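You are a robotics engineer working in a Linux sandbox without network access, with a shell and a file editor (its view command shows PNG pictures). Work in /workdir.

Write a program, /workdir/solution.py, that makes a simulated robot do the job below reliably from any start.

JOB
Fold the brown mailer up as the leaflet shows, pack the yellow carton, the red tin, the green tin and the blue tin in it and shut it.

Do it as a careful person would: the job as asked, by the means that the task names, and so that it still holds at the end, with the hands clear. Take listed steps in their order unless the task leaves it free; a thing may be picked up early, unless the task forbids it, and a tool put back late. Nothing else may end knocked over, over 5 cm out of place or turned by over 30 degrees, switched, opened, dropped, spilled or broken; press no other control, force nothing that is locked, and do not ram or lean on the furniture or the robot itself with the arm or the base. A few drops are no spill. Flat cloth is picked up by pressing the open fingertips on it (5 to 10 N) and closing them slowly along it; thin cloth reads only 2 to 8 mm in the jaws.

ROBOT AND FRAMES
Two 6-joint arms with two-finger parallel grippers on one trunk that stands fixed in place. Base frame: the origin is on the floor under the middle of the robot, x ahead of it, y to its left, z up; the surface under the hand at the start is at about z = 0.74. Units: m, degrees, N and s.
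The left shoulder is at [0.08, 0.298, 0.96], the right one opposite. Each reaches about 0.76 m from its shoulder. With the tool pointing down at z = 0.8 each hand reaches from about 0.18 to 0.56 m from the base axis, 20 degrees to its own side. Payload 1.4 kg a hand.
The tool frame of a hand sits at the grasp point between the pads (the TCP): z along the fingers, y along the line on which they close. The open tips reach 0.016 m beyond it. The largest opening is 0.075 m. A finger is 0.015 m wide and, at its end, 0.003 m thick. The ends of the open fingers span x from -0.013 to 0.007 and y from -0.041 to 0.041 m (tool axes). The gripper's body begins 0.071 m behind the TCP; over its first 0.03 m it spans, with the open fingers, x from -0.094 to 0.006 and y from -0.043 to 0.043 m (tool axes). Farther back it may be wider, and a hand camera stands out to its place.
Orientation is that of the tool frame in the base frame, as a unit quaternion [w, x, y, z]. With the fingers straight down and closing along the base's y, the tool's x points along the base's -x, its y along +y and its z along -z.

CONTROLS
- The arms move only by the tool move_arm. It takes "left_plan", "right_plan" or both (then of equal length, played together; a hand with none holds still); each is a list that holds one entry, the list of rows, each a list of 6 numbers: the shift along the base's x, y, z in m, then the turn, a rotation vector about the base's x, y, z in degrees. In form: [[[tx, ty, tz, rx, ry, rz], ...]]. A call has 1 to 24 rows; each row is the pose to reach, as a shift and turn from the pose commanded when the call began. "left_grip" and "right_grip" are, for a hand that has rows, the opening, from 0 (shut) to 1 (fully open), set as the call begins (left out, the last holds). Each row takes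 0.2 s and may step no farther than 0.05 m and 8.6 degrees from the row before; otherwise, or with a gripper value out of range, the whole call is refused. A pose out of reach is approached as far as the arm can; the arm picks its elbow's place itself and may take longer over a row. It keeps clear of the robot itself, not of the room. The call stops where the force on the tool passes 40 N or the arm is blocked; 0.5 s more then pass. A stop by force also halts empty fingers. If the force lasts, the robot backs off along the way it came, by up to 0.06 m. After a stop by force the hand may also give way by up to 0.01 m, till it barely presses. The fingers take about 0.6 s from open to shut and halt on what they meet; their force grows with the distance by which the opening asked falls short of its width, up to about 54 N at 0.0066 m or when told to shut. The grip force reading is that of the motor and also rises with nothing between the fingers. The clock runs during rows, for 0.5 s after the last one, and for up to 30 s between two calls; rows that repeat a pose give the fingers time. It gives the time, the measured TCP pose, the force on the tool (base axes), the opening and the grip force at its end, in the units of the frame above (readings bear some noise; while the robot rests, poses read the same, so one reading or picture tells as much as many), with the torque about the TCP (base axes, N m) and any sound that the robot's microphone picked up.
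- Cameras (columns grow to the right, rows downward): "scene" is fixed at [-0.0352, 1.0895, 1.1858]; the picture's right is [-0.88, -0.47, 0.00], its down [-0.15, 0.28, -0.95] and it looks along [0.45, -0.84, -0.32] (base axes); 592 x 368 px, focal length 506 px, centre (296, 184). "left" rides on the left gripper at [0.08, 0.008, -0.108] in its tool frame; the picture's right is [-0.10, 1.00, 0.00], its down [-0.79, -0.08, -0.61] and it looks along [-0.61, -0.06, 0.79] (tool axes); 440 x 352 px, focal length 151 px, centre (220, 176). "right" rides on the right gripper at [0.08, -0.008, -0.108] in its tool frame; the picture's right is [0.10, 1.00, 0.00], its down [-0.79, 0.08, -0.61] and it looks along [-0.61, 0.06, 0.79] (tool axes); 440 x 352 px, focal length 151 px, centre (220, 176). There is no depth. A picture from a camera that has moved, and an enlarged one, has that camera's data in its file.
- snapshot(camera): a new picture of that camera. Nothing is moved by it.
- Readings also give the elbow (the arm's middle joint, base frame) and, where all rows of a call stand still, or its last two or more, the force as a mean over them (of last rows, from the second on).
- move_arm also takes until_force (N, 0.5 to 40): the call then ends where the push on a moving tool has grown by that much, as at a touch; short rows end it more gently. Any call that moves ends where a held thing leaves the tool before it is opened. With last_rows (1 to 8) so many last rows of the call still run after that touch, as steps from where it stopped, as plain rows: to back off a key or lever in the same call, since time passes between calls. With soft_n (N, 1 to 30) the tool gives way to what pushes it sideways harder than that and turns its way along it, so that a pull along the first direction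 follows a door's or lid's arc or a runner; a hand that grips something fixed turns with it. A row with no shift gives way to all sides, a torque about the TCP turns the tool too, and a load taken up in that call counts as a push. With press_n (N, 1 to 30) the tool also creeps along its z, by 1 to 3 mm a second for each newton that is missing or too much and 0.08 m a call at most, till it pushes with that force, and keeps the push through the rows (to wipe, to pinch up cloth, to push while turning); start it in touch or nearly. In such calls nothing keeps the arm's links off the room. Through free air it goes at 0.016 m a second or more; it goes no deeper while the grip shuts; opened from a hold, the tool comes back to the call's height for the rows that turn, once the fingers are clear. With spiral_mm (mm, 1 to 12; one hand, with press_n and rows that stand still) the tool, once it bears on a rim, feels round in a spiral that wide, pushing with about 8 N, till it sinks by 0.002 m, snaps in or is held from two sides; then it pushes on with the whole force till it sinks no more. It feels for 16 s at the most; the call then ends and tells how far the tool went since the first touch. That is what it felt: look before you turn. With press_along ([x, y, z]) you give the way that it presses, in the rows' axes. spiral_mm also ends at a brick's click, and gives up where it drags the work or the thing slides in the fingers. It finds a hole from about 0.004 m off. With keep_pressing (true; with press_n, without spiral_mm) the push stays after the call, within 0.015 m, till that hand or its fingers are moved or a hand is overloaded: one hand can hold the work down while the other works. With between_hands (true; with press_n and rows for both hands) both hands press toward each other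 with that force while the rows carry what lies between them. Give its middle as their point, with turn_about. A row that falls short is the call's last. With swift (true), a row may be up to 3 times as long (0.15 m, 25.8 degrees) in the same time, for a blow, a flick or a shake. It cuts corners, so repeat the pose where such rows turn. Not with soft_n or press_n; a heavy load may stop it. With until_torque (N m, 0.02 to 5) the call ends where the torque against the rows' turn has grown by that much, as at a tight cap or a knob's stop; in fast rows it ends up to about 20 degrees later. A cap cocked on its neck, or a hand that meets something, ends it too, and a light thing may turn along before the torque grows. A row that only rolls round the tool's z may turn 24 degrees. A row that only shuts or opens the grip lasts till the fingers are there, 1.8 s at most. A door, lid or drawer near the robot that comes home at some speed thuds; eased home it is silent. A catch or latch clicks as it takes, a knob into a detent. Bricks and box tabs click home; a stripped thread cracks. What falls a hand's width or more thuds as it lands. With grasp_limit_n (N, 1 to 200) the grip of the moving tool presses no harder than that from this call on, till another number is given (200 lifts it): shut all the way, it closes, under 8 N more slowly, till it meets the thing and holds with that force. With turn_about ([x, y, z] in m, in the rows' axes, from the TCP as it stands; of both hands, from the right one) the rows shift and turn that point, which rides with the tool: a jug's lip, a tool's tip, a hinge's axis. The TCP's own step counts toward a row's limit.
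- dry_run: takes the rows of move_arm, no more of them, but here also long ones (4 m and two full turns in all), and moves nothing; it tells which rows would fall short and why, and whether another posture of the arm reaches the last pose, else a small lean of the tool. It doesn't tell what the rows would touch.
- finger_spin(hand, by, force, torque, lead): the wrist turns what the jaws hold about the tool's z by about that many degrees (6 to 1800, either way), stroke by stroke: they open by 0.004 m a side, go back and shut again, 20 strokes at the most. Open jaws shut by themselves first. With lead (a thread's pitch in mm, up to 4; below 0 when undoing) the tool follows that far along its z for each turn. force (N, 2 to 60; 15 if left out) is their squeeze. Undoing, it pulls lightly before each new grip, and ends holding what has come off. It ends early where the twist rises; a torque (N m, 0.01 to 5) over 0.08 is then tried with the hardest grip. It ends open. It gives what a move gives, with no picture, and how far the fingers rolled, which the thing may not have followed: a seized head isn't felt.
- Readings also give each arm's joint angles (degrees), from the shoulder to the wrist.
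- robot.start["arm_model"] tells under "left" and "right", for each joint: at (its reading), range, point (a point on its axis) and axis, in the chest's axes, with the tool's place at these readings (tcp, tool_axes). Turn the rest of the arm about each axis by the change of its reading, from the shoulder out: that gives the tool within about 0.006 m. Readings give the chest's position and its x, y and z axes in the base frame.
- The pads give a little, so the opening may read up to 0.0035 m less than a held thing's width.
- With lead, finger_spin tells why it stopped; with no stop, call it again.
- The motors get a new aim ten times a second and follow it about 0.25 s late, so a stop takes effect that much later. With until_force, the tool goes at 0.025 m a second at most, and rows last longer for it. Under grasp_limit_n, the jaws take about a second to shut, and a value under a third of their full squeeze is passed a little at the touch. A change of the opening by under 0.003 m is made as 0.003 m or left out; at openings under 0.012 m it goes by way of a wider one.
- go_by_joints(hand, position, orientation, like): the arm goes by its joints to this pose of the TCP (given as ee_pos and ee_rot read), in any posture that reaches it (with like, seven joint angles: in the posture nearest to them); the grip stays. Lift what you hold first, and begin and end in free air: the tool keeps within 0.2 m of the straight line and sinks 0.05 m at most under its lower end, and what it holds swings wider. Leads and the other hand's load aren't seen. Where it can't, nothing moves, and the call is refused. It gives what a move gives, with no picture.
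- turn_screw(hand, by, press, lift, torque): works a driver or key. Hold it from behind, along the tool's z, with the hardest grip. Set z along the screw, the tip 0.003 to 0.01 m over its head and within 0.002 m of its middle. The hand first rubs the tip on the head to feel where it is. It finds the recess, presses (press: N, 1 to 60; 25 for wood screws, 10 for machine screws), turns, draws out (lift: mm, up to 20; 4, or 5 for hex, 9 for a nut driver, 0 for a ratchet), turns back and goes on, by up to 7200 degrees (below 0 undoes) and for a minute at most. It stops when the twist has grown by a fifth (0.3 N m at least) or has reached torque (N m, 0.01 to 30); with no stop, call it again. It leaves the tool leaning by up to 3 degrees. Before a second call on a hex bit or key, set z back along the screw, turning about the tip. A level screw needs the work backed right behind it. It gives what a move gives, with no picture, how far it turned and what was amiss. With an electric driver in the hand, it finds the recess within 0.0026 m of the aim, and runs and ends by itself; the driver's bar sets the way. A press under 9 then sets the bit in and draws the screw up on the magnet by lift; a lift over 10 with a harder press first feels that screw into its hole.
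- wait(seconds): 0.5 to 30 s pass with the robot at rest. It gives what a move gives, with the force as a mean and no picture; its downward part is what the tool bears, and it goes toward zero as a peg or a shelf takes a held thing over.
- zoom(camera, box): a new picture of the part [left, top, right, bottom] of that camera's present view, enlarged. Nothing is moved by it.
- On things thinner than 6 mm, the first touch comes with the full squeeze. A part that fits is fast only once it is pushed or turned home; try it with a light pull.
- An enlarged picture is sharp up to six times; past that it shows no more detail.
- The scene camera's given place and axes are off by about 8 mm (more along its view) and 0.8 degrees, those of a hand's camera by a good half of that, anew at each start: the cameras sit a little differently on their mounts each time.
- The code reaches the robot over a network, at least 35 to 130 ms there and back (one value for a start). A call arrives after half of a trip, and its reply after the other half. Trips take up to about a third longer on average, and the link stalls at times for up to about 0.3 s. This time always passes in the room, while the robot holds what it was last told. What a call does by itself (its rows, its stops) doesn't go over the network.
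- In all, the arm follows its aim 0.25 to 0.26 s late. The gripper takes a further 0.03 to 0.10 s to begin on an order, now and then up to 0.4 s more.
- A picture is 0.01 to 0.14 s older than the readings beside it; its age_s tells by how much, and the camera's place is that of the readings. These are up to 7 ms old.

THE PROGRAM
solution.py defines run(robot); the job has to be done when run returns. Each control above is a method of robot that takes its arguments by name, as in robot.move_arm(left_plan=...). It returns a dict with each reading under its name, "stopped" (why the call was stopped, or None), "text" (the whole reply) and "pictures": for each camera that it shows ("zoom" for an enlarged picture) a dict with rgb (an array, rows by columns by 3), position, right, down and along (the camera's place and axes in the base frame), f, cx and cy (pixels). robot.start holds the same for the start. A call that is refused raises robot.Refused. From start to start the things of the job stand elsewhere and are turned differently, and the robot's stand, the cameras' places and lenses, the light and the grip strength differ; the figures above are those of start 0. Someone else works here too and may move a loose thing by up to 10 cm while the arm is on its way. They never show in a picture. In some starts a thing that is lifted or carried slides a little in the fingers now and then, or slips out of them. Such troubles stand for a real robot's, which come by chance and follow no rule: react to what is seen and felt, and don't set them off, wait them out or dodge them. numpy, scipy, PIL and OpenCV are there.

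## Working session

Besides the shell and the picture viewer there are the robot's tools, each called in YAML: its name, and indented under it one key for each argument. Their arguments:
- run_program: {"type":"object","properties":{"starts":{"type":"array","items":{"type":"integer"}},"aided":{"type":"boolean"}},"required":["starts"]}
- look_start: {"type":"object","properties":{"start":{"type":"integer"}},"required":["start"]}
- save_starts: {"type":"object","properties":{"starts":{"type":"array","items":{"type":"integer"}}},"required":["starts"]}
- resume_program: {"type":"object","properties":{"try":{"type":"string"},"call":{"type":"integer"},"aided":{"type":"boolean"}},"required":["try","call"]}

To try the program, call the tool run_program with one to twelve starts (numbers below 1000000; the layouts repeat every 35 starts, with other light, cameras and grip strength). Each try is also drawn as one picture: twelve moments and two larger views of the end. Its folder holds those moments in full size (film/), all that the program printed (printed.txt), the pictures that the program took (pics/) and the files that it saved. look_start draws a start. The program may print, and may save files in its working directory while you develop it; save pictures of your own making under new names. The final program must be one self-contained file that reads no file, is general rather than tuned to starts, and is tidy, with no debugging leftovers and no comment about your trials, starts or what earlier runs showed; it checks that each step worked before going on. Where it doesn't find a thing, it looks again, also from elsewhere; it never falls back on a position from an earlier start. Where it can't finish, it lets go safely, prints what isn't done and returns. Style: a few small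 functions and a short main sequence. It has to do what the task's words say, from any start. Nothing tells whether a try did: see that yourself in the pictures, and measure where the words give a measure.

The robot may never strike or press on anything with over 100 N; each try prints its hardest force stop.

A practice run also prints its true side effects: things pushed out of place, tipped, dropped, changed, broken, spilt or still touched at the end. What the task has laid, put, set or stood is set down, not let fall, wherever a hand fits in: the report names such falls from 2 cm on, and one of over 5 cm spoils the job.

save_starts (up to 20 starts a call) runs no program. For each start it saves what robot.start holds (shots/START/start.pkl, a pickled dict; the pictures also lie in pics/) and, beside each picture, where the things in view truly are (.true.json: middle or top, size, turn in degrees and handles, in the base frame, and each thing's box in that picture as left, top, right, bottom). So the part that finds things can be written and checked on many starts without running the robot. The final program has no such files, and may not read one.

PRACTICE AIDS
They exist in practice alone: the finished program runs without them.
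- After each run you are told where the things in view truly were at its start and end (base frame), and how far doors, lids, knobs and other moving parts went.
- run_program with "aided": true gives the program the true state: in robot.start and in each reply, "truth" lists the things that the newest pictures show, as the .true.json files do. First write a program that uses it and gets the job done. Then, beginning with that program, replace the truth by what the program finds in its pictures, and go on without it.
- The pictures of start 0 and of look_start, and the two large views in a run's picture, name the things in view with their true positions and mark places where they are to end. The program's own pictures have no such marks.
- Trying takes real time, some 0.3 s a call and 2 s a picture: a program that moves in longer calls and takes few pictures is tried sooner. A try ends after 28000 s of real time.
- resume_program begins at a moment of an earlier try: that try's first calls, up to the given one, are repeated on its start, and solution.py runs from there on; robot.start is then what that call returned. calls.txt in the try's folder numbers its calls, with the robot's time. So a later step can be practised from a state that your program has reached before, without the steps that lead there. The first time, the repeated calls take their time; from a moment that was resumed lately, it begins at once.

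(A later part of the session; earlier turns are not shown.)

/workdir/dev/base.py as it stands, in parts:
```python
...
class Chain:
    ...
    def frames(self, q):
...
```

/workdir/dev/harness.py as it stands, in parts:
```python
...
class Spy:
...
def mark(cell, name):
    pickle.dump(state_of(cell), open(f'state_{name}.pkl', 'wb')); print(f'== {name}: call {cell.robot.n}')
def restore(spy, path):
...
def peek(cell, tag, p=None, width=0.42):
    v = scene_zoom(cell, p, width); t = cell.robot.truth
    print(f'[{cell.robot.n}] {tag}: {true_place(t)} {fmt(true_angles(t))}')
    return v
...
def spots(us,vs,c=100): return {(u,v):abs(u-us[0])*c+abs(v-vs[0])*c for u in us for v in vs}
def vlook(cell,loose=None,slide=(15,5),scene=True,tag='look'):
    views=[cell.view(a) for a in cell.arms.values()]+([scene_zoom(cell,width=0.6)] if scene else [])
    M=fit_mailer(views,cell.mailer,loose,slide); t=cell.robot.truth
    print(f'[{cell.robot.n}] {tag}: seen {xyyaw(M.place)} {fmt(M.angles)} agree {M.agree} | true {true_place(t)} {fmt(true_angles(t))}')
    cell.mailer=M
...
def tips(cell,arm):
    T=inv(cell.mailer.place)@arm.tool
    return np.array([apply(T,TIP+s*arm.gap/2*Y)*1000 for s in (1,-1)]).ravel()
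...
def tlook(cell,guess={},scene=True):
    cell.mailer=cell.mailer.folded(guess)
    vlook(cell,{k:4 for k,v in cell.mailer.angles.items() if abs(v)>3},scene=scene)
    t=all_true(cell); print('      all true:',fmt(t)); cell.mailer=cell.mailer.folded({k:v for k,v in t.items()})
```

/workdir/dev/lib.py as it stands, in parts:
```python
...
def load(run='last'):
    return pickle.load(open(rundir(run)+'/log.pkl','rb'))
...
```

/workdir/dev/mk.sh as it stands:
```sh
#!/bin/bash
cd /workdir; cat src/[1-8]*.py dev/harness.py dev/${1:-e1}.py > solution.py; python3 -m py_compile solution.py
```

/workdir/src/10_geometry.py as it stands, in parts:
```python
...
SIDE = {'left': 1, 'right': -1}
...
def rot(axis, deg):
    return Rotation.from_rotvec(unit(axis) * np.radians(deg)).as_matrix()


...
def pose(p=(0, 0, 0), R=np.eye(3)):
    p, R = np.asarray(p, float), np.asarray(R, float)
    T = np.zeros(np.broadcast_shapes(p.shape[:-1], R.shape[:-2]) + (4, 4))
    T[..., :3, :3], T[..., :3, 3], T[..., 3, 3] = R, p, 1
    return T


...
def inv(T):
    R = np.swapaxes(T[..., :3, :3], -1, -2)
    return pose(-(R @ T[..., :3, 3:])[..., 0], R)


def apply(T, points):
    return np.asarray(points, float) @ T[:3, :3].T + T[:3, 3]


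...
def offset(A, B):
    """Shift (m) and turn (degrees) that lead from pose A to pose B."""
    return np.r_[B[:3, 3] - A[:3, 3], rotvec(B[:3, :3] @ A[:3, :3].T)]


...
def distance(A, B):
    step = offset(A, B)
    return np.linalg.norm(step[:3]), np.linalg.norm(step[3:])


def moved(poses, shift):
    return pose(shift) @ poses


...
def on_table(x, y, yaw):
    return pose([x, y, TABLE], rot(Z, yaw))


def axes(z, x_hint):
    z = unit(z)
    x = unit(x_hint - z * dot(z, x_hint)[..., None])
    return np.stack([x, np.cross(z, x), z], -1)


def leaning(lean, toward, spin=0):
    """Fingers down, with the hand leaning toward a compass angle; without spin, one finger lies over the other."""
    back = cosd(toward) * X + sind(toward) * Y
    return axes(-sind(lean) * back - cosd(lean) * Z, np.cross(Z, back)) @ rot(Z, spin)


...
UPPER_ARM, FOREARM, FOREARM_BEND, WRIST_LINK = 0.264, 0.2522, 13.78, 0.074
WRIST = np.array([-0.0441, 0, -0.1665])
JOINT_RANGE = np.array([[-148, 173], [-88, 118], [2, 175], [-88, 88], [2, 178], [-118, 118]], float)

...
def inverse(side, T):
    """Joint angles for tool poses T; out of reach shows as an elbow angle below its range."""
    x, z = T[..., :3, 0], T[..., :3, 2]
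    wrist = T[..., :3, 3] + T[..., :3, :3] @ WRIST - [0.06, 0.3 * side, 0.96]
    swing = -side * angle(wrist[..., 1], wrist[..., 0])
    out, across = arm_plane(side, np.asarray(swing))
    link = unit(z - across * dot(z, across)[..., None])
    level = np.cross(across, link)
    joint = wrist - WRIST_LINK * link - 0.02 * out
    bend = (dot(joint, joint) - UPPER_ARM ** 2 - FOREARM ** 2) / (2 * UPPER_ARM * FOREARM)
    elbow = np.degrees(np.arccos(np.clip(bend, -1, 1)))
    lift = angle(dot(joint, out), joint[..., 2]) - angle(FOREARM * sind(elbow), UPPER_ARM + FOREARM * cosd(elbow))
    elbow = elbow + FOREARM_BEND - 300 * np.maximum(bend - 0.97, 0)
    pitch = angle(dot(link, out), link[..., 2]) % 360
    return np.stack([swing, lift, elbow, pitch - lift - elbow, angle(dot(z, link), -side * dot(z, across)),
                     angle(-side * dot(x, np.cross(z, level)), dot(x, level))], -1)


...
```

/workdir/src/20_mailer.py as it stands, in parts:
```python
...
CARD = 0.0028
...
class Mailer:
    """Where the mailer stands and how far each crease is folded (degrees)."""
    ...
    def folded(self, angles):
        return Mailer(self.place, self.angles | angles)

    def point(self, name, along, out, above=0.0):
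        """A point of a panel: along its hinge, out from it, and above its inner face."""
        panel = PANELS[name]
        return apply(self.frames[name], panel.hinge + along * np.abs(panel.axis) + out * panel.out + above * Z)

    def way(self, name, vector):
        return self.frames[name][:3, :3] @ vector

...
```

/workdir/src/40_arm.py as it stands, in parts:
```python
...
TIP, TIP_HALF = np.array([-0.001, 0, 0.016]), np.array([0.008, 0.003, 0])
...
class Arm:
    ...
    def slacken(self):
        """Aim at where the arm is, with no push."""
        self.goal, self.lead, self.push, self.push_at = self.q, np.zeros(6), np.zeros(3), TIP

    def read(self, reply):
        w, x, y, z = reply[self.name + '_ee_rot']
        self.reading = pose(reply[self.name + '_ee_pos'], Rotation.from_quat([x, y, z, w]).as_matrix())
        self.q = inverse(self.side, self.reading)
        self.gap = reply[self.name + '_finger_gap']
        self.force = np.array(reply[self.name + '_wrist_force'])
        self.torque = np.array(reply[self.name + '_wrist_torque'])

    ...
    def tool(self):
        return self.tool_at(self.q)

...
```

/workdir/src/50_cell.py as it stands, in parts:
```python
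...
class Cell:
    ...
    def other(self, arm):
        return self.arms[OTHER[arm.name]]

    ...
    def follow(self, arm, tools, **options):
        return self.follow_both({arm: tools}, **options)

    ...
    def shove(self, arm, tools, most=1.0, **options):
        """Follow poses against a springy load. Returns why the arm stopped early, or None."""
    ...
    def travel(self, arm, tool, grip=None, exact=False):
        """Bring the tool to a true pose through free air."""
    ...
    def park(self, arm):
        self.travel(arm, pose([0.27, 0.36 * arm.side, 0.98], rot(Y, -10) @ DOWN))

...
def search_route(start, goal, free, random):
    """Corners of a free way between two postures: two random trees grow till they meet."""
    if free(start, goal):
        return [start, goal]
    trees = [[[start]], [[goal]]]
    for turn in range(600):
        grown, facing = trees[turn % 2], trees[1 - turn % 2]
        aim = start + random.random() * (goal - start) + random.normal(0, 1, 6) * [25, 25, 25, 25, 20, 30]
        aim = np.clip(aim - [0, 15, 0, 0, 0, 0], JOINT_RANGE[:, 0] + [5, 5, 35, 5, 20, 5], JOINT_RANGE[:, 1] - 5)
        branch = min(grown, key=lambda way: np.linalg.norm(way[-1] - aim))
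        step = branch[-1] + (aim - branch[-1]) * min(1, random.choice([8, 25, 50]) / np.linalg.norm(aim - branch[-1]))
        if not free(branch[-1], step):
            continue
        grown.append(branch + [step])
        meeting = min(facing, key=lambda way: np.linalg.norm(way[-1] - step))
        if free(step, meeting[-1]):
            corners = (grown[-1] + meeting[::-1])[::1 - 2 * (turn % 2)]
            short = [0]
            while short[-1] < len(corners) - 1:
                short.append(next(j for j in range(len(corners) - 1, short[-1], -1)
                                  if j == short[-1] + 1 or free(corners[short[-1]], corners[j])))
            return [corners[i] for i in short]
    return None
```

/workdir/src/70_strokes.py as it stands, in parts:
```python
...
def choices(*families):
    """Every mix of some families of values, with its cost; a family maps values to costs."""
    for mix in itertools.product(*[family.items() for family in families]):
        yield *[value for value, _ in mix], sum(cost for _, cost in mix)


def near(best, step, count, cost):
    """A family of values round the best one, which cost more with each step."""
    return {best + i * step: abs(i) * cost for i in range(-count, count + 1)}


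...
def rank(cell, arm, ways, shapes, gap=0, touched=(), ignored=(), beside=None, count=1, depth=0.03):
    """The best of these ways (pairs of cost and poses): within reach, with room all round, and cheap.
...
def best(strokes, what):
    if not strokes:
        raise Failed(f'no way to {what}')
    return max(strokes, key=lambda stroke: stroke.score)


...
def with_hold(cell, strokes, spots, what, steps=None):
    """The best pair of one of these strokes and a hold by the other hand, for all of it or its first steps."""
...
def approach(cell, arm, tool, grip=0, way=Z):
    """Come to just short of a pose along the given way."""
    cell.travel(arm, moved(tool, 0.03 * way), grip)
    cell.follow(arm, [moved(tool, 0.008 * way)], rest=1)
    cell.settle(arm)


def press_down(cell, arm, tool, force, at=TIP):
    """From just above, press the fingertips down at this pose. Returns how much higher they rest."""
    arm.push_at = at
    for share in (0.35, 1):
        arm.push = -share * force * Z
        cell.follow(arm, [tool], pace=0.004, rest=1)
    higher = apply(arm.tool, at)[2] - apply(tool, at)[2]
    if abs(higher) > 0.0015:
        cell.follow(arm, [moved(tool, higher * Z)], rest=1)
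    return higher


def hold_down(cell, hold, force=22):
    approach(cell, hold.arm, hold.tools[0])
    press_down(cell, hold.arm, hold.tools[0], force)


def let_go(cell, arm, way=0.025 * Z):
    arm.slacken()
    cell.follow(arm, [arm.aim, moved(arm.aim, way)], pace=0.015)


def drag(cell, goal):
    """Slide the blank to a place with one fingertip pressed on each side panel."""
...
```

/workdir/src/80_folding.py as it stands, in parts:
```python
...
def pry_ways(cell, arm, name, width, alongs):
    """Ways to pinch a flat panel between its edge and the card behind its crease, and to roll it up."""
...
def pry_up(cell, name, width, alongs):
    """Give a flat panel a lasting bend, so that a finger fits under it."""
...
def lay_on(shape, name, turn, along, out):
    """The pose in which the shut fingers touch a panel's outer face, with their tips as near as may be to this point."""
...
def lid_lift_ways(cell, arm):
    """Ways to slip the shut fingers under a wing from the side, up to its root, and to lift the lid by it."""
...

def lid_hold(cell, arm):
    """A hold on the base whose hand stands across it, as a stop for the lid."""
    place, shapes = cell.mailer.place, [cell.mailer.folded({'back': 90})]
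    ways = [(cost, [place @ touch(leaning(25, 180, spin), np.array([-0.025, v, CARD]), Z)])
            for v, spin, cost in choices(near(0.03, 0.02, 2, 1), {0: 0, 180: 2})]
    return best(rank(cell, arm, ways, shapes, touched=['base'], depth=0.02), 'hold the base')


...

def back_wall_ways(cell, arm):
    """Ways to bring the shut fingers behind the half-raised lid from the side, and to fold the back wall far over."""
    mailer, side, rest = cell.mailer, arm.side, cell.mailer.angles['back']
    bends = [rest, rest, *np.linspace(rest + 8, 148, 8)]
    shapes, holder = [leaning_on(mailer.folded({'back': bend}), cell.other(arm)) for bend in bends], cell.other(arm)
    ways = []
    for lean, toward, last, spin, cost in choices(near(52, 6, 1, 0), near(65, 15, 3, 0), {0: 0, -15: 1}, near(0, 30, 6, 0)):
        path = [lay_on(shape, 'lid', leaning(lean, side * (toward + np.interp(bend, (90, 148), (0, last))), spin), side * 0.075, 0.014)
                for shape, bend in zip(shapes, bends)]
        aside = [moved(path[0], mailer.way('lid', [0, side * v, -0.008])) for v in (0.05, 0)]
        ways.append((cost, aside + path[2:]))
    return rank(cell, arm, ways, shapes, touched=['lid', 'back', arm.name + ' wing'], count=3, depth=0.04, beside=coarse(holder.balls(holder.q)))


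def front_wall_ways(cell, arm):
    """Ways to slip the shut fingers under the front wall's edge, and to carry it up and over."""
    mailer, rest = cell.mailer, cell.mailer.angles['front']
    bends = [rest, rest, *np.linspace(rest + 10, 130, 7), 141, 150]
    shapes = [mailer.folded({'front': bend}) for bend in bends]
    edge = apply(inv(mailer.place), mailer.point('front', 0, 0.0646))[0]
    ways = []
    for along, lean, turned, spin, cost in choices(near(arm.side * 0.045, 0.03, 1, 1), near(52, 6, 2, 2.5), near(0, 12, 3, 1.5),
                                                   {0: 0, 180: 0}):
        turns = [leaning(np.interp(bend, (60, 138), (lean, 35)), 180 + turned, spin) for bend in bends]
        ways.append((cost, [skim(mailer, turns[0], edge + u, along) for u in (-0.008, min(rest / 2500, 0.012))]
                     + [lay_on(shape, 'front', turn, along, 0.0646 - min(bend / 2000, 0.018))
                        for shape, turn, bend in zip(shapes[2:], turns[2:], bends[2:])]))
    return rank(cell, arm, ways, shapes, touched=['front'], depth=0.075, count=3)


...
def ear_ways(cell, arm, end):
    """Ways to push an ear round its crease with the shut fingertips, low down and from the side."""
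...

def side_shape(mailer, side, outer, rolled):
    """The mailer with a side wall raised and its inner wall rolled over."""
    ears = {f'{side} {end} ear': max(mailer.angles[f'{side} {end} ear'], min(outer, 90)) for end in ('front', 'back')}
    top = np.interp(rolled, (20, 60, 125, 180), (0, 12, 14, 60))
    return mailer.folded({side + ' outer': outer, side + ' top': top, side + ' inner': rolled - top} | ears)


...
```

View /tmp/a.png

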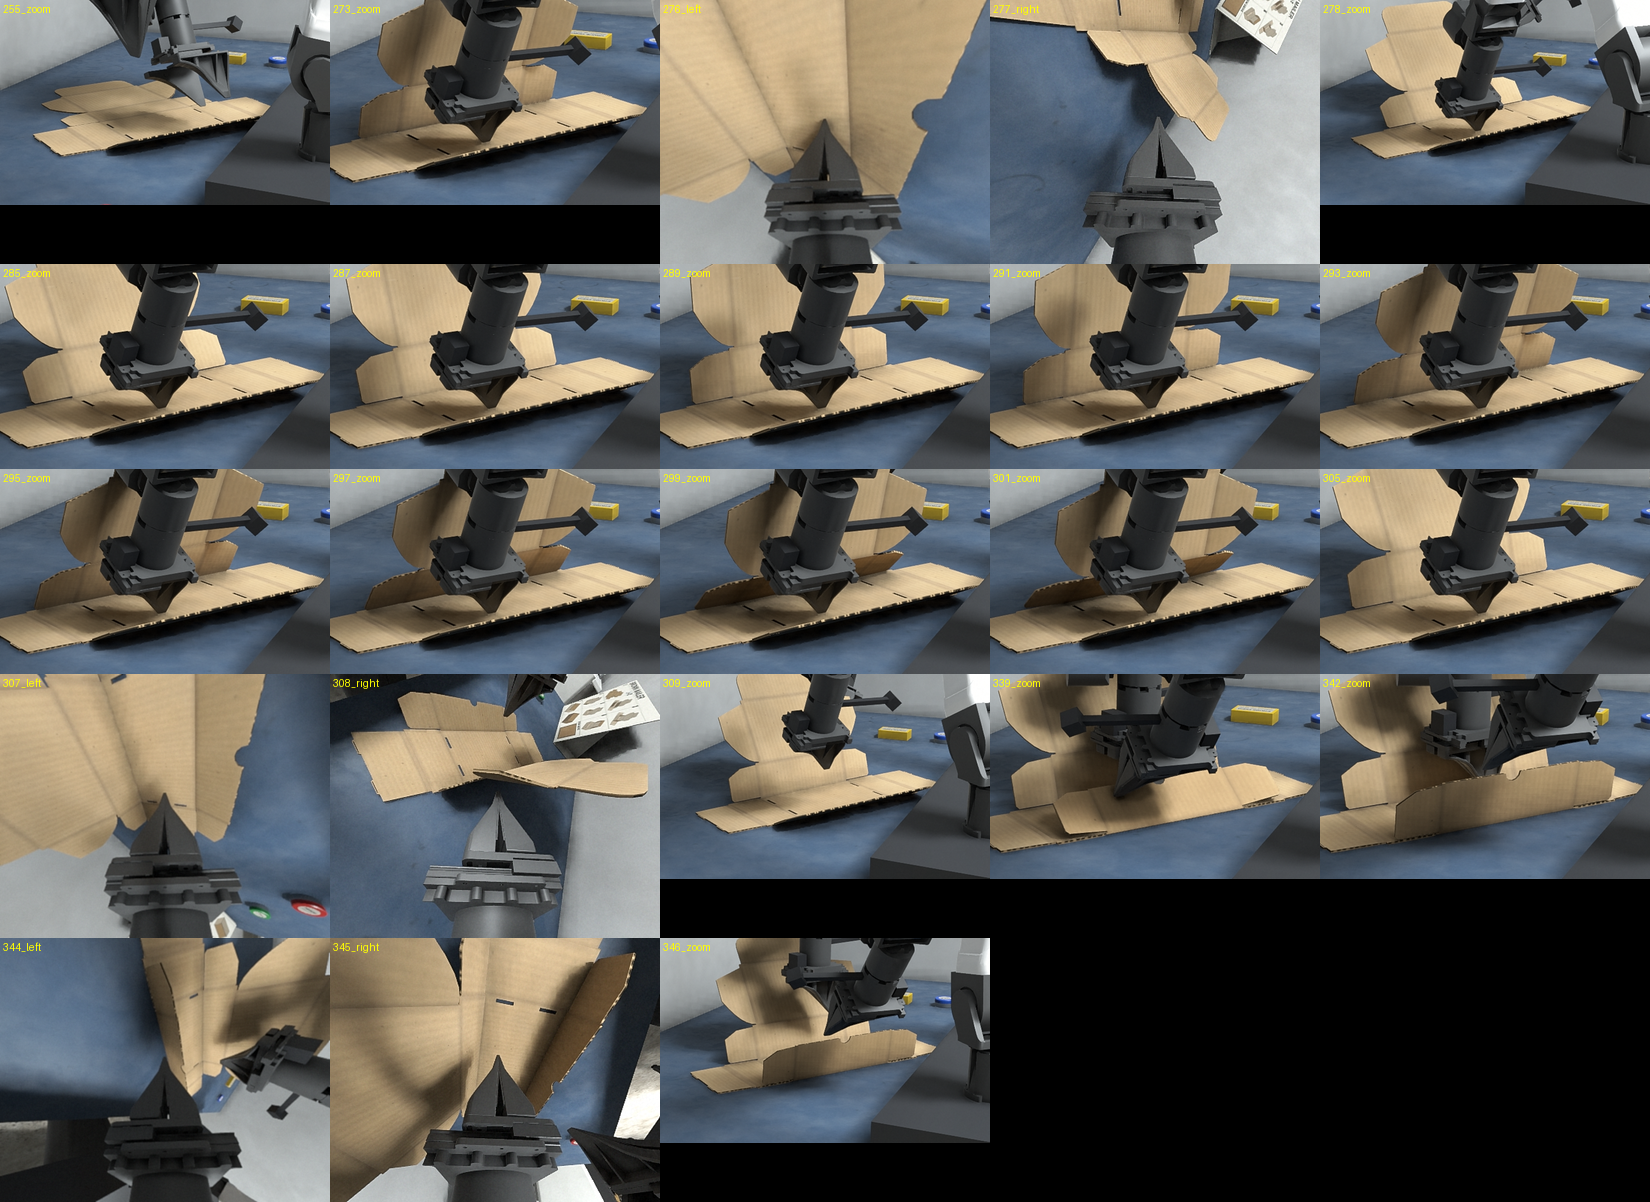

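```bash
cd /workdir && python3 - <<'E'
p='src/70_strokes.py'; s=open(p).read()
old=s[s.index('    arm.push_at = at\n'):s.index('def hold_down')]
new='''    arm.push_at, arm.push = at, -2 * Z
    cell.follow(arm, [moved(tool, -0.001 * Z)], pace=0.004, rest=1)
    arm.push = -7 * Z
    cell.follow(arm, [tool], rest=1)
    higher = apply(arm.tool, at)[2] - apply(tool, at)[2]
    for share in (0.6, 1):
        arm.push = -max(share * force, 7) * Z
        cell.follow(arm, [moved(tool, higher * Z)], rest=1)
    return higher


'''
s=s.replace(old,new); open(p,'w').write(s)
p='src/80_folding.py'; s=open(p).read()
s=s.replace("np.linspace(rest + 8, 148, 8)","np.linspace(rest + 8, 158, 8)").replace("7), 141, 150]","7), 145, 158]")
open(p,'w').write(s)
E
cat > dev/e11.py <<'E'
def go(cell,arm,tools,most=1,look=False):
    for t in tools:
        why=cell.shove(arm,[t],most); print('  ',arm.force,cell.other(arm).force,offset(arm.tool,t)[:3]*1000,why)
        if look: peek(cell,'step')
def experiment(spy):
    cell = restore(spy,'/workdir/runs/048_start14/state_pried.pkl')
    arm=cell.arms['right']
    h=lid_hold(cell,cell.other(arm)); s=best(lid_lift_ways(cell,arm),'lid'); print(s.score,h.score)
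    cell.park(arm); hold_down(cell,h); print(h.arm.force,tips(cell,h.arm))
    approach(cell,arm,s.tools[0]); cell.follow(arm,s.tools[:3],pace=0.006); cell.shove(arm,s.tools[3:],0.5); cell.robot.wait(seconds=5); peek(cell,'lifted')
    arm.slacken(); cell.follow(arm,s.tools[[5,4]]); let_go(cell,arm,-0.08*arm.tool[:3,2])
    tlook(cell,{'back':50,'right wing':25})
    mark(cell,'lifted')
    s=best(back_wall_ways(cell,arm),'back'); print(s.score,[x.angles['lid'] for x in s.shapes],s.tools[0][:3,2])
    approach(cell,arm,s.tools[0],way=-s.tools[0][:3,2]); cell.follow(arm,s.tools[:2],pace=0.006); cell.shove(arm,s.tools[2:-2]); go(cell,arm,s.tools[[-2,-1,-1,-1]],1.5,True)
    cell.robot.wait(seconds=10); peek(cell,'end'); arm.slacken()
    cell.follow(arm,s.tools[-2:-7:-1]); let_go(cell,arm,-0.08*arm.tool[:3,2]); peek(cell,'released'); let_go(cell,h.arm,0.08*Z)
    tlook(cell,{'back':86,'lid':-25,'left back ear':-15,'right back ear':-15})
    mark(cell,'back')
    arm=cell.arms['left']
    s,h=with_hold(cell,front_wall_ways(cell,arm),spots((0.02,0.035),(-0.04,0,-0.08)),'front')
    print(s.score,h.score,s.tools[0][:3,2],h.tools[0][:3,2],apply(inv(cell.mailer.place),apply(h.tools[0],TIP))*1000)
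    cell.park(arm); hold_down(cell,h); print(h.arm.force,tips(cell,h.arm))
    approach(cell,arm,s.tools[0]); cell.follow(arm,s.tools[:2],pace=0.006); cell.shove(arm,s.tools[2:-2]); go(cell,arm,s.tools[[-2,-1,-1,-1]],1.5,True)
    cell.robot.wait(seconds=10); peek(cell,'end'); arm.slacken()
    cell.follow(arm,s.tools[-2:-7:-1]); let_go(cell,arm,-0.06*arm.tool[:3,2]); peek(cell,'released'); let_go(cell,h.arm,-0.08*h.arm.tool[:3,2])
    tlook(cell,{'front':90,'left front ear':-15,'right front ear':-15})
    mark(cell,'front')
    goal=on_table(0.38,-0.08,8)
    for i in range(3):
        if np.max(np.divide(distance(cell.mailer.place,goal),(0.015,4)))<1: break
        drag(cell,goal); vlook(cell,{'back':2,'front':2,'lid':2},slide=(20,8))
    mark(cell,'pose2')
    for side in SIDE:
        pry_up(cell,side+' inner',0.0643,{0:0,-0.008:1})
        tlook(cell,{side+' inner':16})
    mark(cell,'inners')
E
dev/mk.sh e11
```

```text
(no output)
```

resume_program:
  try: "048_start14"
  call: 212
  aided: true

```text
start 14: the program ran to its end; ended at 721 s after 223 calls; force stops 1, the hardest at 40 N; side effects: none; picture: runs/049_start14/film.png
truly, at the start (base frame, m): brown mailer middle [0.372, 0.043, 0.741], turned -92.0 degrees; yellow carton middle [0.529, -0.175, 0.751], turned -54.0 degrees; brown mailer inside top [0.376, 0.043, 0.743], turned -92.0 degrees; red tin middle [0.313, 0.359, 0.75], turned 120.0 degrees; green tin middle [0.526, 0.245, 0.75], turned -123.0 degrees; blue tin middle [0.27, -0.25, 0.75], turned -76.0 degrees; brown mailer right front ear middle [0.272, -0.082, 0.741], turned to -0.0 degrees (shut 90.0, open 0.0); brown mailer right outer wall middle [0.367, -0.093, 0.741], turned to 0.0 degrees (shut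 90.0, open 0.0); brown mailer front wall middle [0.276, 0.047, 0.741], turned to 0.0 degrees (shut 90.0, open 0.0); brown mailer right wall top middle [0.365, -0.129, 0.741], turned to 0.0 degrees (shut 90.0, open 0.0); brown mailer right inner wall middle [0.364, -0.164, 0.741], turned to 0.0 degrees (shut 90.0, open 0.0); brown mailer left front ear middle [0.282, 0.175, 0.741], turned to -0.0 degrees (shut 90.0, open 0.0); brown mailer left outer wall middle [0.378, 0.179, 0.741], turned to 0.0 degrees (shut 90.0, open 0.0); brown mailer left wall top middle [0.379, 0.215, 0.741], turned to 0.0 degrees (shut 90.0, open 0.0); brown mailer right back ear middle [0.462, -0.089, 0.741], turned to 0.0 degrees (shut 90.0, open 0.0); brown mailer left inner wall middle [0.381, 0.25, 0.741], turned to 0.0 degrees (shut 90.0, open 0.0)
truly, at the end (base frame, m): brown mailer middle [0.388, -0.08, 0.742], turned -85.0 degrees; yellow carton middle [0.427, -0.598, 0.751], turned 0.0 degrees; brown mailer inside top [0.392, -0.079, 0.743], turned -85.0 degrees; red tin middle [0.313, 0.359, 0.75], turned 120.0 degrees; green tin middle [0.422, 0.448, 0.75], turned 90.0 degrees; blue tin middle [0.305, -0.603, 0.75], turned 32.0 degrees; brown mailer right inner wall middle [0.407, -0.285, 0.75], turned to 17.5 degrees (shut 90.0, open 0.0); brown mailer right wall top middle [0.404, -0.251, 0.742], turned to -1.5 degrees (shut 90.0, open 0.0); brown mailer right outer wall middle [0.401, -0.215, 0.742], turned to 0.1 degrees (shut 90.0, open 0.0); brown mailer right front ear middle [0.323, -0.214, 0.77], turned to -12.2 degrees (shut 90.0, open 0.0); brown mailer right back ear middle [0.483, -0.2, 0.766], turned to -0.5 degrees (shut 90.0, open 0.0); brown mailer right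 lid wing middle [0.544, -0.18, 0.842], turned to 24.5 degrees (shut 90.0, open 0.0); brown mailer front wall middle [0.317, -0.086, 0.773], turned to 75.5 degrees (shut 90.0, open 0.0); brown mailer back wall middle [0.472, -0.072, 0.767], turned to 52.1 degrees (shut 90.0, open 0.0); brown mailer lid middle [0.539, -0.066, 0.833], turned to -11.8 degrees (shut 90.0, open 0.0); brown mailer tuck flap middle [0.609, -0.059, 0.892], turned to -1.2 degrees (shut 90.0, open 0.0)
truly, parts that move: brown mailer right front ear turns from 90 (shut) to 0 (open) degrees: -0 at the start, -26.4 to -0 on the way, -12.2 at the end; brown mailer right outer wall turns from 90 (shut) to 0 (open) degrees: 0 at the start, -0.2 to 0.5 on the way, 0.1 at the end; brown mailer front wall turns from 90 (shut) to 0 (open) degrees: 0 at the start, 0 to 145.9 on the way, 75.5 at the end; brown mailer right wall top turns from 90 (shut) to 0 (open) degrees: 0 at the start, -2.5 to 9.9 on the way, -1.5 at the end; brown mailer right inner wall turns from 90 (shut) to 0 (open) degrees: 0 at the start, 0 to 51.9 on the way, 17.5 at the end; brown mailer left front ear turns from 90 (shut) to 0 (open) degrees: -0 at the start, -26.4 to -0 on the way, -12.6 at the end; brown mailer left outer wall turns from 90 (shut) to 0 (open) degrees: 0 at the start, 0 to 0.7 on the way, -0 at the end; brown mailer left wall top turns from 90 (shut) to 0 (open) degrees: 0 at the start, 0 to 0.5 on the way, 0.5 at the end
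k=53 lid=-12 LFE=-12 RFE=-12 RW=25 agree 414 | true [410. -79.  -9. 742.   0.] LFE=-13 RFE=-12 front=76
left 11.65868510239074 [ 7.7 -1.2  9.4]
right 5.783524250232003 [-6.5  0.9  9.2]
left 1.2106724784835876 [ 6.  -2.2  7.8]
right 5.317276191051145 [-6.6 -0.3 10.9]
left 0.49736745999052945 [ 6.9 -2.   7.9]
right 4.364749432454069 [-0.1  2.2 11. ]
left 0.7835281789550158 [ 6.3 -3.3  9.1]
right 4.365146459127312 [-0.8  1.5 11.4]
[357] look: seen [390.5 -80.3   2.7] front=77 back=52 lid=-10 LFE=-12 RFE=-12 RW=25 agree 438 | true [394. -79.   3. 742.   0.] LFE=-13 RFE=-12
left 3.171667063527492 [ 4.5 -2.1 11.2]
right 3.5014700856554977 [-1.9  0.6 10.8]
left 7.631487973755061 [ 6.2 -1.6  9.2]
right 3.653466370976877 [-4.7 -0.9  9.4]
left 4.4591262111088925 [4.4 2.1 7.7]
right 3.3224853597562336 [-1.2  0.5 12.9]
left 1.0469512068553934 [3.8 1.9 9.2]
right 3.256808817883942 [-3.6 -0.2 12.9]
[382] look: seen [384.9 -81.2   5.5] front=77 back=52 lid=-10 LFE=-12 RFE=-12 RW=25 agree 421 | true [389. -80.   6. 742.   0.] LFE=-13 RFE=-12
== pose2: call 382
pry left inner right 8.910856998242146 51.500000000000014 [ 0.1 -0.  -1. ]
[ 4.3  6.6 -0.6] 0.0745 [-29.5 213.8  75.8 -30.6 139.8  84.1]
[4.8 6.8 0.4] 0.0511 [-29.7 202.1  76.5 -30.5 151.3  82.2]
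[ 5.8  8.4 -1.2] 0.0511 [-37.  192.3  67.3 -38.2 141.3  64.7] -0.2
[ 6.3  6.2 -1.9] 0.0511 [-40.3 182.3  77.2 -41.8 132.7  65.1] -0.2
[ 4.7  3.7 -2. ] 0.0511 [-40.7 177.4  85.9 -43.1 131.5  63.4] -0.2
[ 4.6  4.2 -1.7] 0.0511 [-40.  170.6  89.2 -43.  130.5  57.6] -0.2
[410] look: seen [384.8 -78.9   5.5] front=78 back=53 lid=-12 LFE=-16 RFE=-14 RW=26 agree 631 | true [389. -80.   6. 742.   0.] LFE=-13 front=76 back=52 lid=-12 RFE=-12
      all true: LFE=-13 front=76 back=52 lid=-12 RFE=-12
pry right inner right 9.054959436648499 51.5 [ 0.1  0.  -1. ]
[ 2.3 -2.2 24.7] 0.0749 [  -6.  -168.3    0.7   -5.9 -243.2   -0.8]
[ 1.9 -2.2 24.5] 0.0709 [  -6.  -169.8    0.6   -6.  -240.7   -0.9]
[ 3.   0.1 28.3] 0.0704 [  -6.2 -170.5    0.6   -6.1 -239.4   15.3] 8.3
[ 0.9  0.5 20.5] 0.0652 [  -3.8 -175.     2.8   -3.8 -233.8   31.1] 20.2
[-0.1  0.1 16.1] 0.0637 [  -3.4 -175.1    3.8   -3.5 -224.6   43.9] 37.2
[ 3.5  1.5 12.9] 0.0576 [  -4.1 -176.8    6.5   -4.  -212.2   51.9] 51.9
[435] look: seen [384.5 -80.7   5. ] front=74 back=52 lid=-11 LFE=-14 RFE=-12 RW=25 RI=15 agree 553 | true [388. -80.   5. 742.   0.] RI=18 RFE=-12 RW=24 front=76 back=52 lid=-12
      all true: RI=18 RFE=-12 RW=24 front=76 back=52 lid=-12
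== inners: call 435
```

```bash
cd /workdir && cut -c1-200 runs/049*/printed.txt | head -42
```

```text
12.0 12.0
[-2.6  4.6 27. ] [-31.9  30.7  -2.5 -31.9  30.7  -2.5]
[232] lifted: [402. -60. -32. 741.   0.] RW=26 front=27 back=100 lid=7
[237] look: seen [396.8 -60.7 -31.7] front=32 back=50 RW=24 agree 285 | true [402. -61. -32. 741.   0.] front=27 RW=25 back=50
      all true: RW=25 front=27 back=50 lid=7
== lifted: call 237
8.862030762362718 [0, 0, 0, 0, 0, 0, -4, -24, -44, -62] [-0.1  0.8 -0.5]
   [ 5.2 -6.9  7.2] [-1.1  3.7 23.5] [-3.2 -1.5 -5.9] None
[249] step: [402. -61. -32. 741.   0.] RW=25 front=27 back=133 lid=-31
stopped: stopped in row 2 (left hand): the force on the tool passed its limit at 40 N (the readings are from after the stop); the commanded pose is now the measured one
   [ 0.8 -0.6 -1.7] [-3.1  3.5  4.8] [-10.2   1.  -16.5] stopped in row 2 (left hand): the force on the tool passed its limit at 40 N (the readings are from after the stop); the commanded pose is now 
[251] step: [387. -49. -41. 742.   0.] back=108 RW=25 front=27 lid=-11
   [ 0.6 -1.4  3.1] [-2.3  2.4  3.1] [-1.1  0.9 -1.8] None
[253] step: [379. -43. -44. 741.   0.] back=106 front=27 RW=25 lid=-12
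   [ 4.7 -5.9  4.5] [-1.8  3.8  4.3] [-0.6  0.3 -1.3] None
[255] step: [379. -43. -44. 741.   0.] back=106 front=27 RW=25 lid=-12
[257] end: [379. -43. -44. 741.   0.] back=106 front=27 RW=25 lid=-12
[260] released: [379. -43. -44. 741.   0.] RW=25 front=27 back=60 lid=-12
[264] look: seen [373.7 -43.9 -44. ] front=27 back=61 lid=-13 RBE=-2 RW=21 agree 411 | true [378. -43. -44. 742.   0.] RW=25 front=27 lid=-12 back=60
      all true: RW=25 front=27 back=60 lid=-12
== back: call 264
6.0 9.665176223336722 [ 0.5 -0.4 -0.8] [ 0.  0. -1.] [ 35.  -40.    2.8]
resync left (np.float64(0.012423386053670302), np.float64(1.9890864517120326))
[ 1.3  1.6 20.9] [ 34.  -40.7   0.6  34.  -40.7   0.6]
   [-8.   7.6  8.5] [ 1.6  1.5 19.3] [-2.7  4.5 -4.5] None
[290] step: [383. -45. -46. 741.   0.] LFE=-5 back=58 front=138 RFE=-5
   [-7.8  6.8 12.4] [ 1.2  0.7 19.5] [-6.   5.5 -8.4] None
[292] step: [387. -47. -48. 741.   0.] LFE=-19 back=58 front=144 RFE=-19
   [-9.   4.8 13.5] [ 1.3  0.9 19.6] [-7.   4.9 -6.8] None
[294] step: [387. -47. -48. 741.   0.] LFE=-23 back=58 front=145 RFE=-23
   [-2.6  0.6 13.1] [ 0.8  0.9 20.4] [-6.6  4.7 -6. ] None
[296] step: [387. -47. -48. 741.   0.] LFE=-25 back=58 front=146 RFE=-25
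[298] end: [387. -47. -48. 741.   0.] LFE=-26 back=58 front=146 RFE=-26
[301] released: [387. -48. -48. 741.   0.] back=58 front=87 LFE=-12 RFE=-12 lid=-11 RW=25
[305] look: seen [382.4 -48.8 -48.2] front=85 back=56 lid=-9 LFE=-13 RFE=-12 RW=25 agree 465 | true [387. -48. -48. 741.   0.] back=58 LFE=-12 front=87 lid=-11 RW=25 RFE=-12
      all true: back=58 front=87 LFE=-12 RFE=-12 lid=-11 RW=25
== front: call 305
left 12.02489699739574 [-6.5  2.9  1. ]
right 1.247297385204264 [-5.4  0.8  7.8]
left 1.6645732111572504 [ 6.5 -1.2 -2.3]
right 4.086394496503368 [-7.5  1.8  9. ]
left 1.7963844083216673 [ 4.9 -2.4 -3.9]
```

```bash
cd /workdir && cat > dev/t2.py <<'E'
exec(open('/workdir/dev/lib.py').read())
L=load(sys.argv[1]); a,b=int(sys.argv[2]),int(sys.argv[3])
np.set_printoptions(precision=0,suppress=True)
for e in L:
    if a<=e['n']<=b and e['name']=='move_arm':
        r=e['r']; h='left' if 'left_plan' in e['kw'] else 'right'; p=e['kw'][h+'_plan'][0]
        print(e['n'],h,len(p),np.array(p[-1])*[1000,1000,1000,1,1,1],'->',np.array(r[h+'_ee_pos'])*1000,np.array(r[h+'_wrist_force']),np.array(r[h+'_joint angles'])[[0,1,3,4,5,6]],r['stopped'],[l[:150] for l in r['text'].split('\n') if not re.match(r'(left_|right_|t:|chest)',l) and l and 'done' not in l][:2] if len(sys.argv)>4 else '')
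E
sed -i '1a import re' dev/t2.py; python3 dev/t2.py 049 383 396 x; python3 dev/t2.py 049 306 322
```

```text
383 left 15 [-91. 306. 193. -10.  -6. 112.] -> [275. 359. 982.] [4. 1. 2.] [-15. -11. 113.  68.  87. -13.] None ["left joints allow a turn about the tool's z of: [110.0, -140.0]", 'stops so far: 1, the hardest at 40 N']
384 right 24 [-125.  363.  119.   11.    2.  -67.] -> [276. 156. 908.] [-0. -3.  1.] [62. 66. 17. 86. 91. 30.] None ["right joints allow a turn about the tool's z of: [90.0, 0.0]", 'stops so far: 1, the hardest at 40 N']
385 right 6 [ 75. -32. -65.  -4.  -1. -26.] -> [351. 123. 845.] [-3. -5.  0.] [54. 72. 22. 81. 97. 47.] None ["right joints allow a turn about the tool's z of: [70.0, 0.0]", 'stops so far: 1, the hardest at 40 N']
386 right 10 [  7.  10. -47.   0.   0.   0.] -> [357. 133. 797.] [-2. -3.  1.] [54. 79. 18. 77. 97. 47.] None ["right joints allow a turn about the tool's z of: [70.0, 0.0]", 'stops so far: 1, the hardest at 40 N']
387 right 2 [-4. -5. 34.  0. -0.  0.] -> [355. 125. 829.] [-4. -6.  0.] [54. 73. 23. 78. 97. 47.] None ["right joints allow a turn about the tool's z of: [70.0, 0.0]", 'stops so far: 1, the hardest at 40 N']
388 right 2 [-6. -8. 37. -0.  0.  0.] -> [347. 117. 864.] [ 5.  8. -1.] [54. 68. 25. 82. 97. 47.] None ["right joints allow a turn about the tool's z of: [70.0, 0.0]", 'stops so far: 1, the hardest at 40 N']
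389 right 2 [-7. -9. 33. -0. -0. -0.] -> [340. 110. 899.] [-3. -6.  0.] [54. 65. 23. 86. 97. 47.] None ["right joints allow a turn about the tool's z of: [70.0, 0.0]", 'stops so far: 1, the hardest at 40 N']
390 right 24 [ 12.  17. -94.  -0.   0.  -0.] -> [352. 126. 807.] [2. 3. 1.] [54. 70. 32. 71. 97. 47.] None ["right joints allow a turn about the tool's z of: [70.0, -10.0]", 'stops so far: 1, the hardest at 40 N']
391 right 12 [  5.   7. -29.  -0.   0.   0.] -> [359. 134. 779.] [-4. -5.  1.] [54. 79. 21. 74. 97. 47.] None ["right joints allow a turn about the tool's z of: [70.0, 0.0]", 'stops so far: 1, the hardest at 40 N']
392 right 3 [-1. -2. -3. -1.  0. -0.] -> [358. 133. 776.] [-3. -3.  1.] [54. 80. 19. 75. 97. 47.] None ["right joints allow a turn about the tool's z of: [70.0, 0.0]", 'stops so far: 1, the hardest at 40 N']
393 right 5 [-16. -25.  96.  -1.   0.  -0.] -> [340. 105. 868.] [5. 7. 1.] [54. 63. 32. 80. 97. 47.] None ["right joints allow a turn about the tool's z of: [70.0, -10.0]", 'stops so far: 1, the hardest at 40 N']
394 right 11 [-1. -2. -7. -1.  0. -0.] -> [340. 103. 862.] [6. 7. 1.] [54. 65. 31. 82. 98. 47.] None ["right joints allow a turn about the tool's z of: [70.0, -10.0]", 'stops so far: 1, the hardest at 40 N']
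395 right 4 [ -4.  -1. -20.  -2.   1.  -1.] -> [336. 102. 842.] [ 4.  7. -1.] [54. 67. 32. 80. 98. 48.] None ["right joints allow a turn about the tool's z of: [70.0, -10.0]", 'stops so far: 1, the hardest at 40 N']
396 right 6 [ 0.  0.  0.  0. -0.  0.] -> [336. 102. 841.] [5. 7. 0.] [54. 66. 33. 80. 98. 48.] None ["right joints allow a turn about the tool's z of: [70.0, -10.0]", 'stops so far: 1, the hardest at 40 N']
306 right 13 [ -98. -273.  142.    5.   -8.  -46.] -> [ 277. -364.  980.] [ 3. -0.  2.] [-14. -11. 114.  66.  89. -15.] None 
307 left 24 [138. -61. -21. -20.  44. 110.] -> [483.  32. 830.] [-9.  6.  1.] [31. 64. 41. 68. 89. 17.] None 
308 left 7 [  3.   9. -12.   2.   7.  28.] -> [484.  41. 817.] [ 0. -1.  1.] [28. 78. 15. 86. 90. 42.] None 
309 left 7 [  3.  -1. -47.  -0.   0.  -0.] -> [485.  41. 768.] [-2.  0. -1.] [28. 77. 28. 74. 90. 42.] None 
310 left 2 [ 1. -0. -1. -0. -0.  0.] -> [488.  39. 769.] [ 5. -2. -2.] [28. 78. 27. 75. 90. 42.] None 
311 left 2 [-1.  1. -4.  0.  0.  0.] -> [486.  40. 765.] [ 7. -4. -1.] [28. 79. 27. 75. 90. 42.] None 
312 right 22 [  10.  232. -190.    7.    9.  -48.] -> [ 283. -133.  790.] [ 0. -1.  2.] [ 28.  19. 130.  30.  90.  74.] None 
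313 right 4 [  0.   0. -22.   0.   0.   0.] -> [ 282. -131.  769.] [-0. -0.  2.] [ 28.  23. 131.  25.  90.  74.] None 
314 right 2 [ 4. -0. -1.  0. -1. -0.] -> [ 286. -131.  767.] [-3. -0.  0.] [ 28.  23. 131.  24.  90.  75.] None 
315 right 2 [-1. -0.  1.  0.  0.  0.] -> [ 287. -130.  768.] [-0. -0.  0.] [ 28.  23. 131.  24.  90.  75.] None 
316 left 4 [ -0.   1. -11.   0.  -0.  -0.] -> [485.  41. 759.] [ 6. -3.  6.] [28. 79. 28. 74. 90. 42.] None 
317 left 2 [ 0.  1. -3.  0. -0. -0.] -> [485.  40. 758.] [ 5. -2.  9.] [28. 80. 25. 76. 90. 42.] None 
318 left 4 [ 0. -0. 29. -0. -0.  0.] -> [487.  40. 780.] [-2.  1.  1.] [28. 82. 17. 81. 90. 42.] None 
319 left 3 [ 0.  1. -2.  0. -0. -0.] -> [487.  40. 779.] [-1.  0.  2.] [28. 82. 16. 82. 90. 42.] None 
320 right 4 [ -0.  -1. -10.  -0.  -0.  -0.] -> [ 287. -132.  760.] [-1. -0.  6.] [ 28.  25. 131.  23.  90.  75.] None 
321 right 2 [-1. -2. -1. -1. -0. -0.] -> [ 287. -132.  760.] [4. 1. 5.] [ 28.  25. 131.  22.  90.  74.] None 
322 right 2 [ 0.  0. -0.  0. -0.  0.] -> [ 286. -132.  760.] [2. 1. 9.] [ 28.  25. 132.  22.  90.  74.] None 
```

```bash
cd /workdir && python3 - <<'E'
p='src/10_geometry.py'; s=open(p).read()
s=s.replace("[2, 175], [-88, 88]","[30, 175], [-88, 88]").replace("elbow + FOREARM_BEND - 300 * np.maximum(bend - 0.97, 0)","elbow + FOREARM_BEND")
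open(p,'w').write(s)
p='src/50_cell.py'; s=open(p).read()
s=s.replace("[5, 5, 35, 5, 20, 5]","[5, 5, 8, 5, 20, 5]")
open(p,'w').write(s)
p='src/80_folding.py'; s=open(p).read()
old=s[s.index('def lid_hold'):s.index("def front_wall_ways")]
new='''def back_wall_ways(cell, arm):
    """Ways to bring the shut fingers behind the half-raised lid from the side, and to fold the back wall far over."""
    mailer, side, rest = cell.mailer, arm.side, cell.mailer.angles['back']
    bends = [rest, rest, *np.linspace(rest + 8, 154, 8)]
    shapes = [mailer.folded({'back': bend, 'lid': 4 * (bend > rest)}) for bend in bends]
    ways = []
    for lean, toward, spin, cost in choices(near(52, 6, 1, 0), near(65, 15, 3, 0), near(0, 30, 6, 0)):
        path = [lay_on(shape, 'lid', leaning(np.interp(bend, (90, 154), (lean, 28)), side * toward, spin), side * 0.073, 0.018)
                for shape, bend in zip(shapes, bends)]
        aside = [moved(path[0], mailer.way('lid', [0, side * v, -0.008])) for v in (0.05, 0)]
        ways.append((cost, aside + path[2:]))
    return rank(cell, arm, ways, shapes, touched=['lid', 'back', arm.name + ' wing'], count=3, depth=0.04)


'''
s=s.replace(old,new).replace("7), 145, 158]","7), 143, 154]")
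s=s.replace("def side_shape(",'''def upright_ways(cell, arm, name):
    """Ways to push the front or back wall upright from outside."""
    mailer, sign = cell.mailer, -1 if name == 'front' else 1
    shapes, ways = [mailer.folded({name: bend}) for bend in (min(mailer.angles[name], 84) - 8, 84, 93)], []
    for along, lean, toward, spin, cost in choices(near(0.065, 0.015, 1, 1), near(25, 12, 2, 0.7), near(50, 25, 2, 0.5), near(0, 30, 6, 0)):
        turn = leaning(lean, arm.side * (90 - sign * (90 - toward)), spin)
        ways.append((cost, [lay_on(shape, name, turn, arm.side * along, 0.045) for shape in shapes]))
    return rank(cell, arm, ways, [mailer] + shapes[1:], touched=[name], count=3, depth=0.04)


def flap_ways(cell, arm, name, point, bend, lid_leans=(0,)):
    """Ways to pinch a wing or the tuck at this point of the blank, and to turn it round its crease."""
    mailer, strokes = cell.mailer, []
    shares = np.r_[0, np.linspace(0, 1, int(abs(bend - mailer.angles[name]) / 22) + 2)]
    for lean in lid_leans:
        shapes = [mailer.folded({name: mailer.angles[name] * (1 - t) + bend * t, 'lid': mailer.angles['lid'] + lean * t}) for t in shares]
        ways = []
        for slant, sign, cost in choices(near(15, 15, 4, 0.5), {1: 0, -1: 0}):
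            z = rot(Z, slant * np.sign(point[1])) @ -X
            R = axes(z, np.cross(sign * Z, z))
            grip = pose([*point, CARD / 2] - R @ TIP, R)
            ways.append((cost + abs(lean) / 10, [mailer.frames[name] @ grip @ pose(-0.035 * Z)] + [shape.frames[name] @ grip for shape in shapes[1:]]))
        strokes += rank(cell, arm, ways, shapes, [0.03, 0.03] + [0.003] * (len(shapes) - 2), ignored=[name], count=2)
    return strokes


def turn_flap(cell, stroke, dwell=8):
    arm, tools = stroke.arm, stroke.tools
    cell.travel(arm, tools[0], 0.03, exact=True)
    cell.follow(arm, tools[1:2], rest=1)
    cell.follow(arm, tools[1:2], grip=0, rest=4, grasp_limit_n=30)
    print('  gap', arm.gap)
    cell.shove(arm, tools[2:], 0.5)
    cell.robot.wait(seconds=dwell)
    peek(cell, 'turned')
    back = 1 + int(round((len(tools) - 2) * 0.6))
    cell.follow(arm, tools[back:][::-1])
    cell.follow(arm, [arm.aim], grip=0.03, rest=2, grasp_limit_n=200)
    let_go(cell, arm, -0.05 * arm.tool[:3, 2])


def side_shape(''')
open(p,'w').write(s)
E
cat > dev/e11.py <<'E'
def go(cell,arm,tools,most=1,look=False):
    for t in tools:
        why=cell.shove(arm,[t],most); print('  ',arm.force,cell.other(arm).force,offset(arm.tool,t)[:3]*1000,why)
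        if look: peek(cell,'step')
def show(cell,s,h): print(f'{s.score:.1f} {h.score:.1f}',s.tools[0][:3,2],h.tools[0][:3,2],apply(inv(cell.mailer.place),apply(h.tools[0],TIP))*1000)
def experiment(spy):
    cell = restore(spy,'/workdir/runs/049_start14/state_lifted.pkl')
    arm=cell.arms['right']; let_go(cell,cell.other(arm),0.06*Z)
    s,h=with_hold(cell,back_wall_ways(cell,arm),spots((0,0.02,-0.02),(0.185,0.2)),'back'); show(cell,s,h)
    hold_down(cell,h,27); print(h.arm.force,tips(cell,h.arm))
    approach(cell,arm,s.tools[0],way=-s.tools[0][:3,2]); cell.follow(arm,s.tools[:2],pace=0.006); cell.shove(arm,s.tools[2:-2]); go(cell,arm,s.tools[[-2,-1,-1]],1.3,True)
    cell.robot.wait(seconds=10); peek(cell,'end'); arm.slacken()
    cell.follow(arm,s.tools[-2:-7:-1]); let_go(cell,arm,-0.08*arm.tool[:3,2]); peek(cell,'released'); let_go(cell,h.arm,0.08*Z)
    tlook(cell,{'back':86,'left back ear':-10,'right back ear':-10})
    mark(cell,'back')
    arm=cell.arms['left']
    s,h=with_hold(cell,front_wall_ways(cell,arm),spots((0.02,0.035),(-0.04,0,-0.08))|spots((0,0.02),(-0.185,-0.2)),'front'); show(cell,s,h)
    cell.park(arm); hold_down(cell,h,27); print(h.arm.force,tips(cell,h.arm))
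    approach(cell,arm,s.tools[0]); cell.follow(arm,s.tools[:2],pace=0.006); cell.shove(arm,s.tools[2:-2]); go(cell,arm,s.tools[[-2,-1,-1]],1.3,True)
    cell.robot.wait(seconds=10); peek(cell,'end'); arm.slacken()
    cell.follow(arm,s.tools[-2:-7:-1]); let_go(cell,arm,-0.06*arm.tool[:3,2]); peek(cell,'released'); let_go(cell,h.arm,-0.08*h.arm.tool[:3,2])
    tlook(cell,{'front':87,'left front ear':-12,'right front ear':-12})
    mark(cell,'front')
    goal=on_table(0.38,-0.08,8)
    for i in range(3):
        if np.max(np.divide(distance(cell.mailer.place,goal),(0.015,4)))<1: break
        drag(cell,goal); vlook(cell,{'back':2,'front':2,'lid':2},slide=(20,8))
    mark(cell,'pose2')
    arm=cell.arms['right']
    s,h=with_hold(cell,flap_ways(cell,arm,'right wing',(0.218,-0.127),-24),spots((0,-0.02,0.02),(0.06,0.03)),'wing'); show(cell,s,h)
    cell.park(arm); hold_down(cell,h); turn_flap(cell,s); let_go(cell,h.arm,0.08*Z); tlook(cell,{'right wing':-8})
    mark(cell,'wing')
    for side in SIDE:
        pry_up(cell,side+' inner',0.0643,{0:0,-0.008:1})
        tlook(cell,{side+' inner':16})
    mark(cell,'inners')
E
dev/mk.sh e11
cat > dev/t.py <<'E'
exec(open('/workdir/dev/lib.py').read()); exec(open('/workdir/dev/harness.py').read()); exec(open('/workdir/dev/e11.py').read())
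class R: start=None; Refused=Exception
cell=restore(Spy(R),'/workdir/runs/049_start14/state_lifted.pkl')
arm=cell.arms['right']
t=time.time()
show(cell,*with_hold(cell,back_wall_ways(cell,arm),spots((0,0.02,-0.02),(0.185,0.2)),'back')); print(time.time()-t)
cell.mailer=cell.mailer.folded({'back':87,'lid':3})
show(cell,*with_hold(cell,front_wall_ways(cell,cell.arms['left']),spots((0.02,0.035),(-0.04,0,-0.08))|spots((0,0.02),(-0.185,-0.2)),'front')); print(time.time()-t)
cell.mailer=Mailer(on_table(0.38,-0.08,8),cell.mailer.angles|{'front':87})
show(cell,*with_hold(cell,flap_ways(cell,arm,'right wing',(0.218,-0.127),-24),spots((0,-0.02,0.02),(0.06,0.03)),'wing'))
for side in SIDE:
  print(side,[(s.arm.name,round(s.score,1)) for a in cell.arms.values() for s in pry_ways(cell,a,side+' inner',0.0643,{0:0,-0.008:1})])
  print([[round(s.score,1) for s in ear_ways(cell,cell.arms[side],e)] for e in ('front','back')],[[round(s.score,1) for s in upright_ways(cell,cell.arms[side],e)] for e in ('front','back')])
E
python3 dev/t.py
```

```text
11.2 9.0 [-0.1  0.8 -0.5] [-0.  -0.3 -1. ] [  0.  185.    3.6]
0.8095934391021729
-0.9 10.5 [ 0.2 -0.6 -0.8] [ 0.  0. -1.] [  -0.  -200.     2.8]
1.3672223091125488
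6.8 9.0 [ 0.1  0.2 -1. ] [ 0.2 -0.2 -1. ] [ 0. 60.  5.]
left [('left', np.float64(0.9)), ('left', np.float64(2.0)), ('left', np.float64(-1.0)), ('left', np.float64(-4.0)), ('right', np.float64(4.3)), ('right', np.float64(2.0)), ('right', np.float64(-1.0)), ('right', np.float64(-4.0))]
[[np.float64(0.1), np.float64(-0.1), np.float64(-0.4)], [np.float64(10.1), np.float64(8.1), np.float64(5.4)]] [[np.float64(12.0), np.float64(12.0), np.float64(11.5)], [np.float64(4.8), np.float64(3.8), np.float64(2.7)]]
right [('right', np.float64(-6.6)), ('right', np.float64(-4.8)), ('right', np.float64(-7.3)), ('right', np.float64(-8.8))]
[[np.float64(6.3), np.float64(3.7), np.float64(3.6)], [np.float64(-1.2), np.float64(-3.1), np.float64(-8.8)]] [[np.float64(12.0), np.float64(12.0), np.float64(12.0)], [np.float64(0.7), np.float64(0.7), np.float64(-0.3)]]
```

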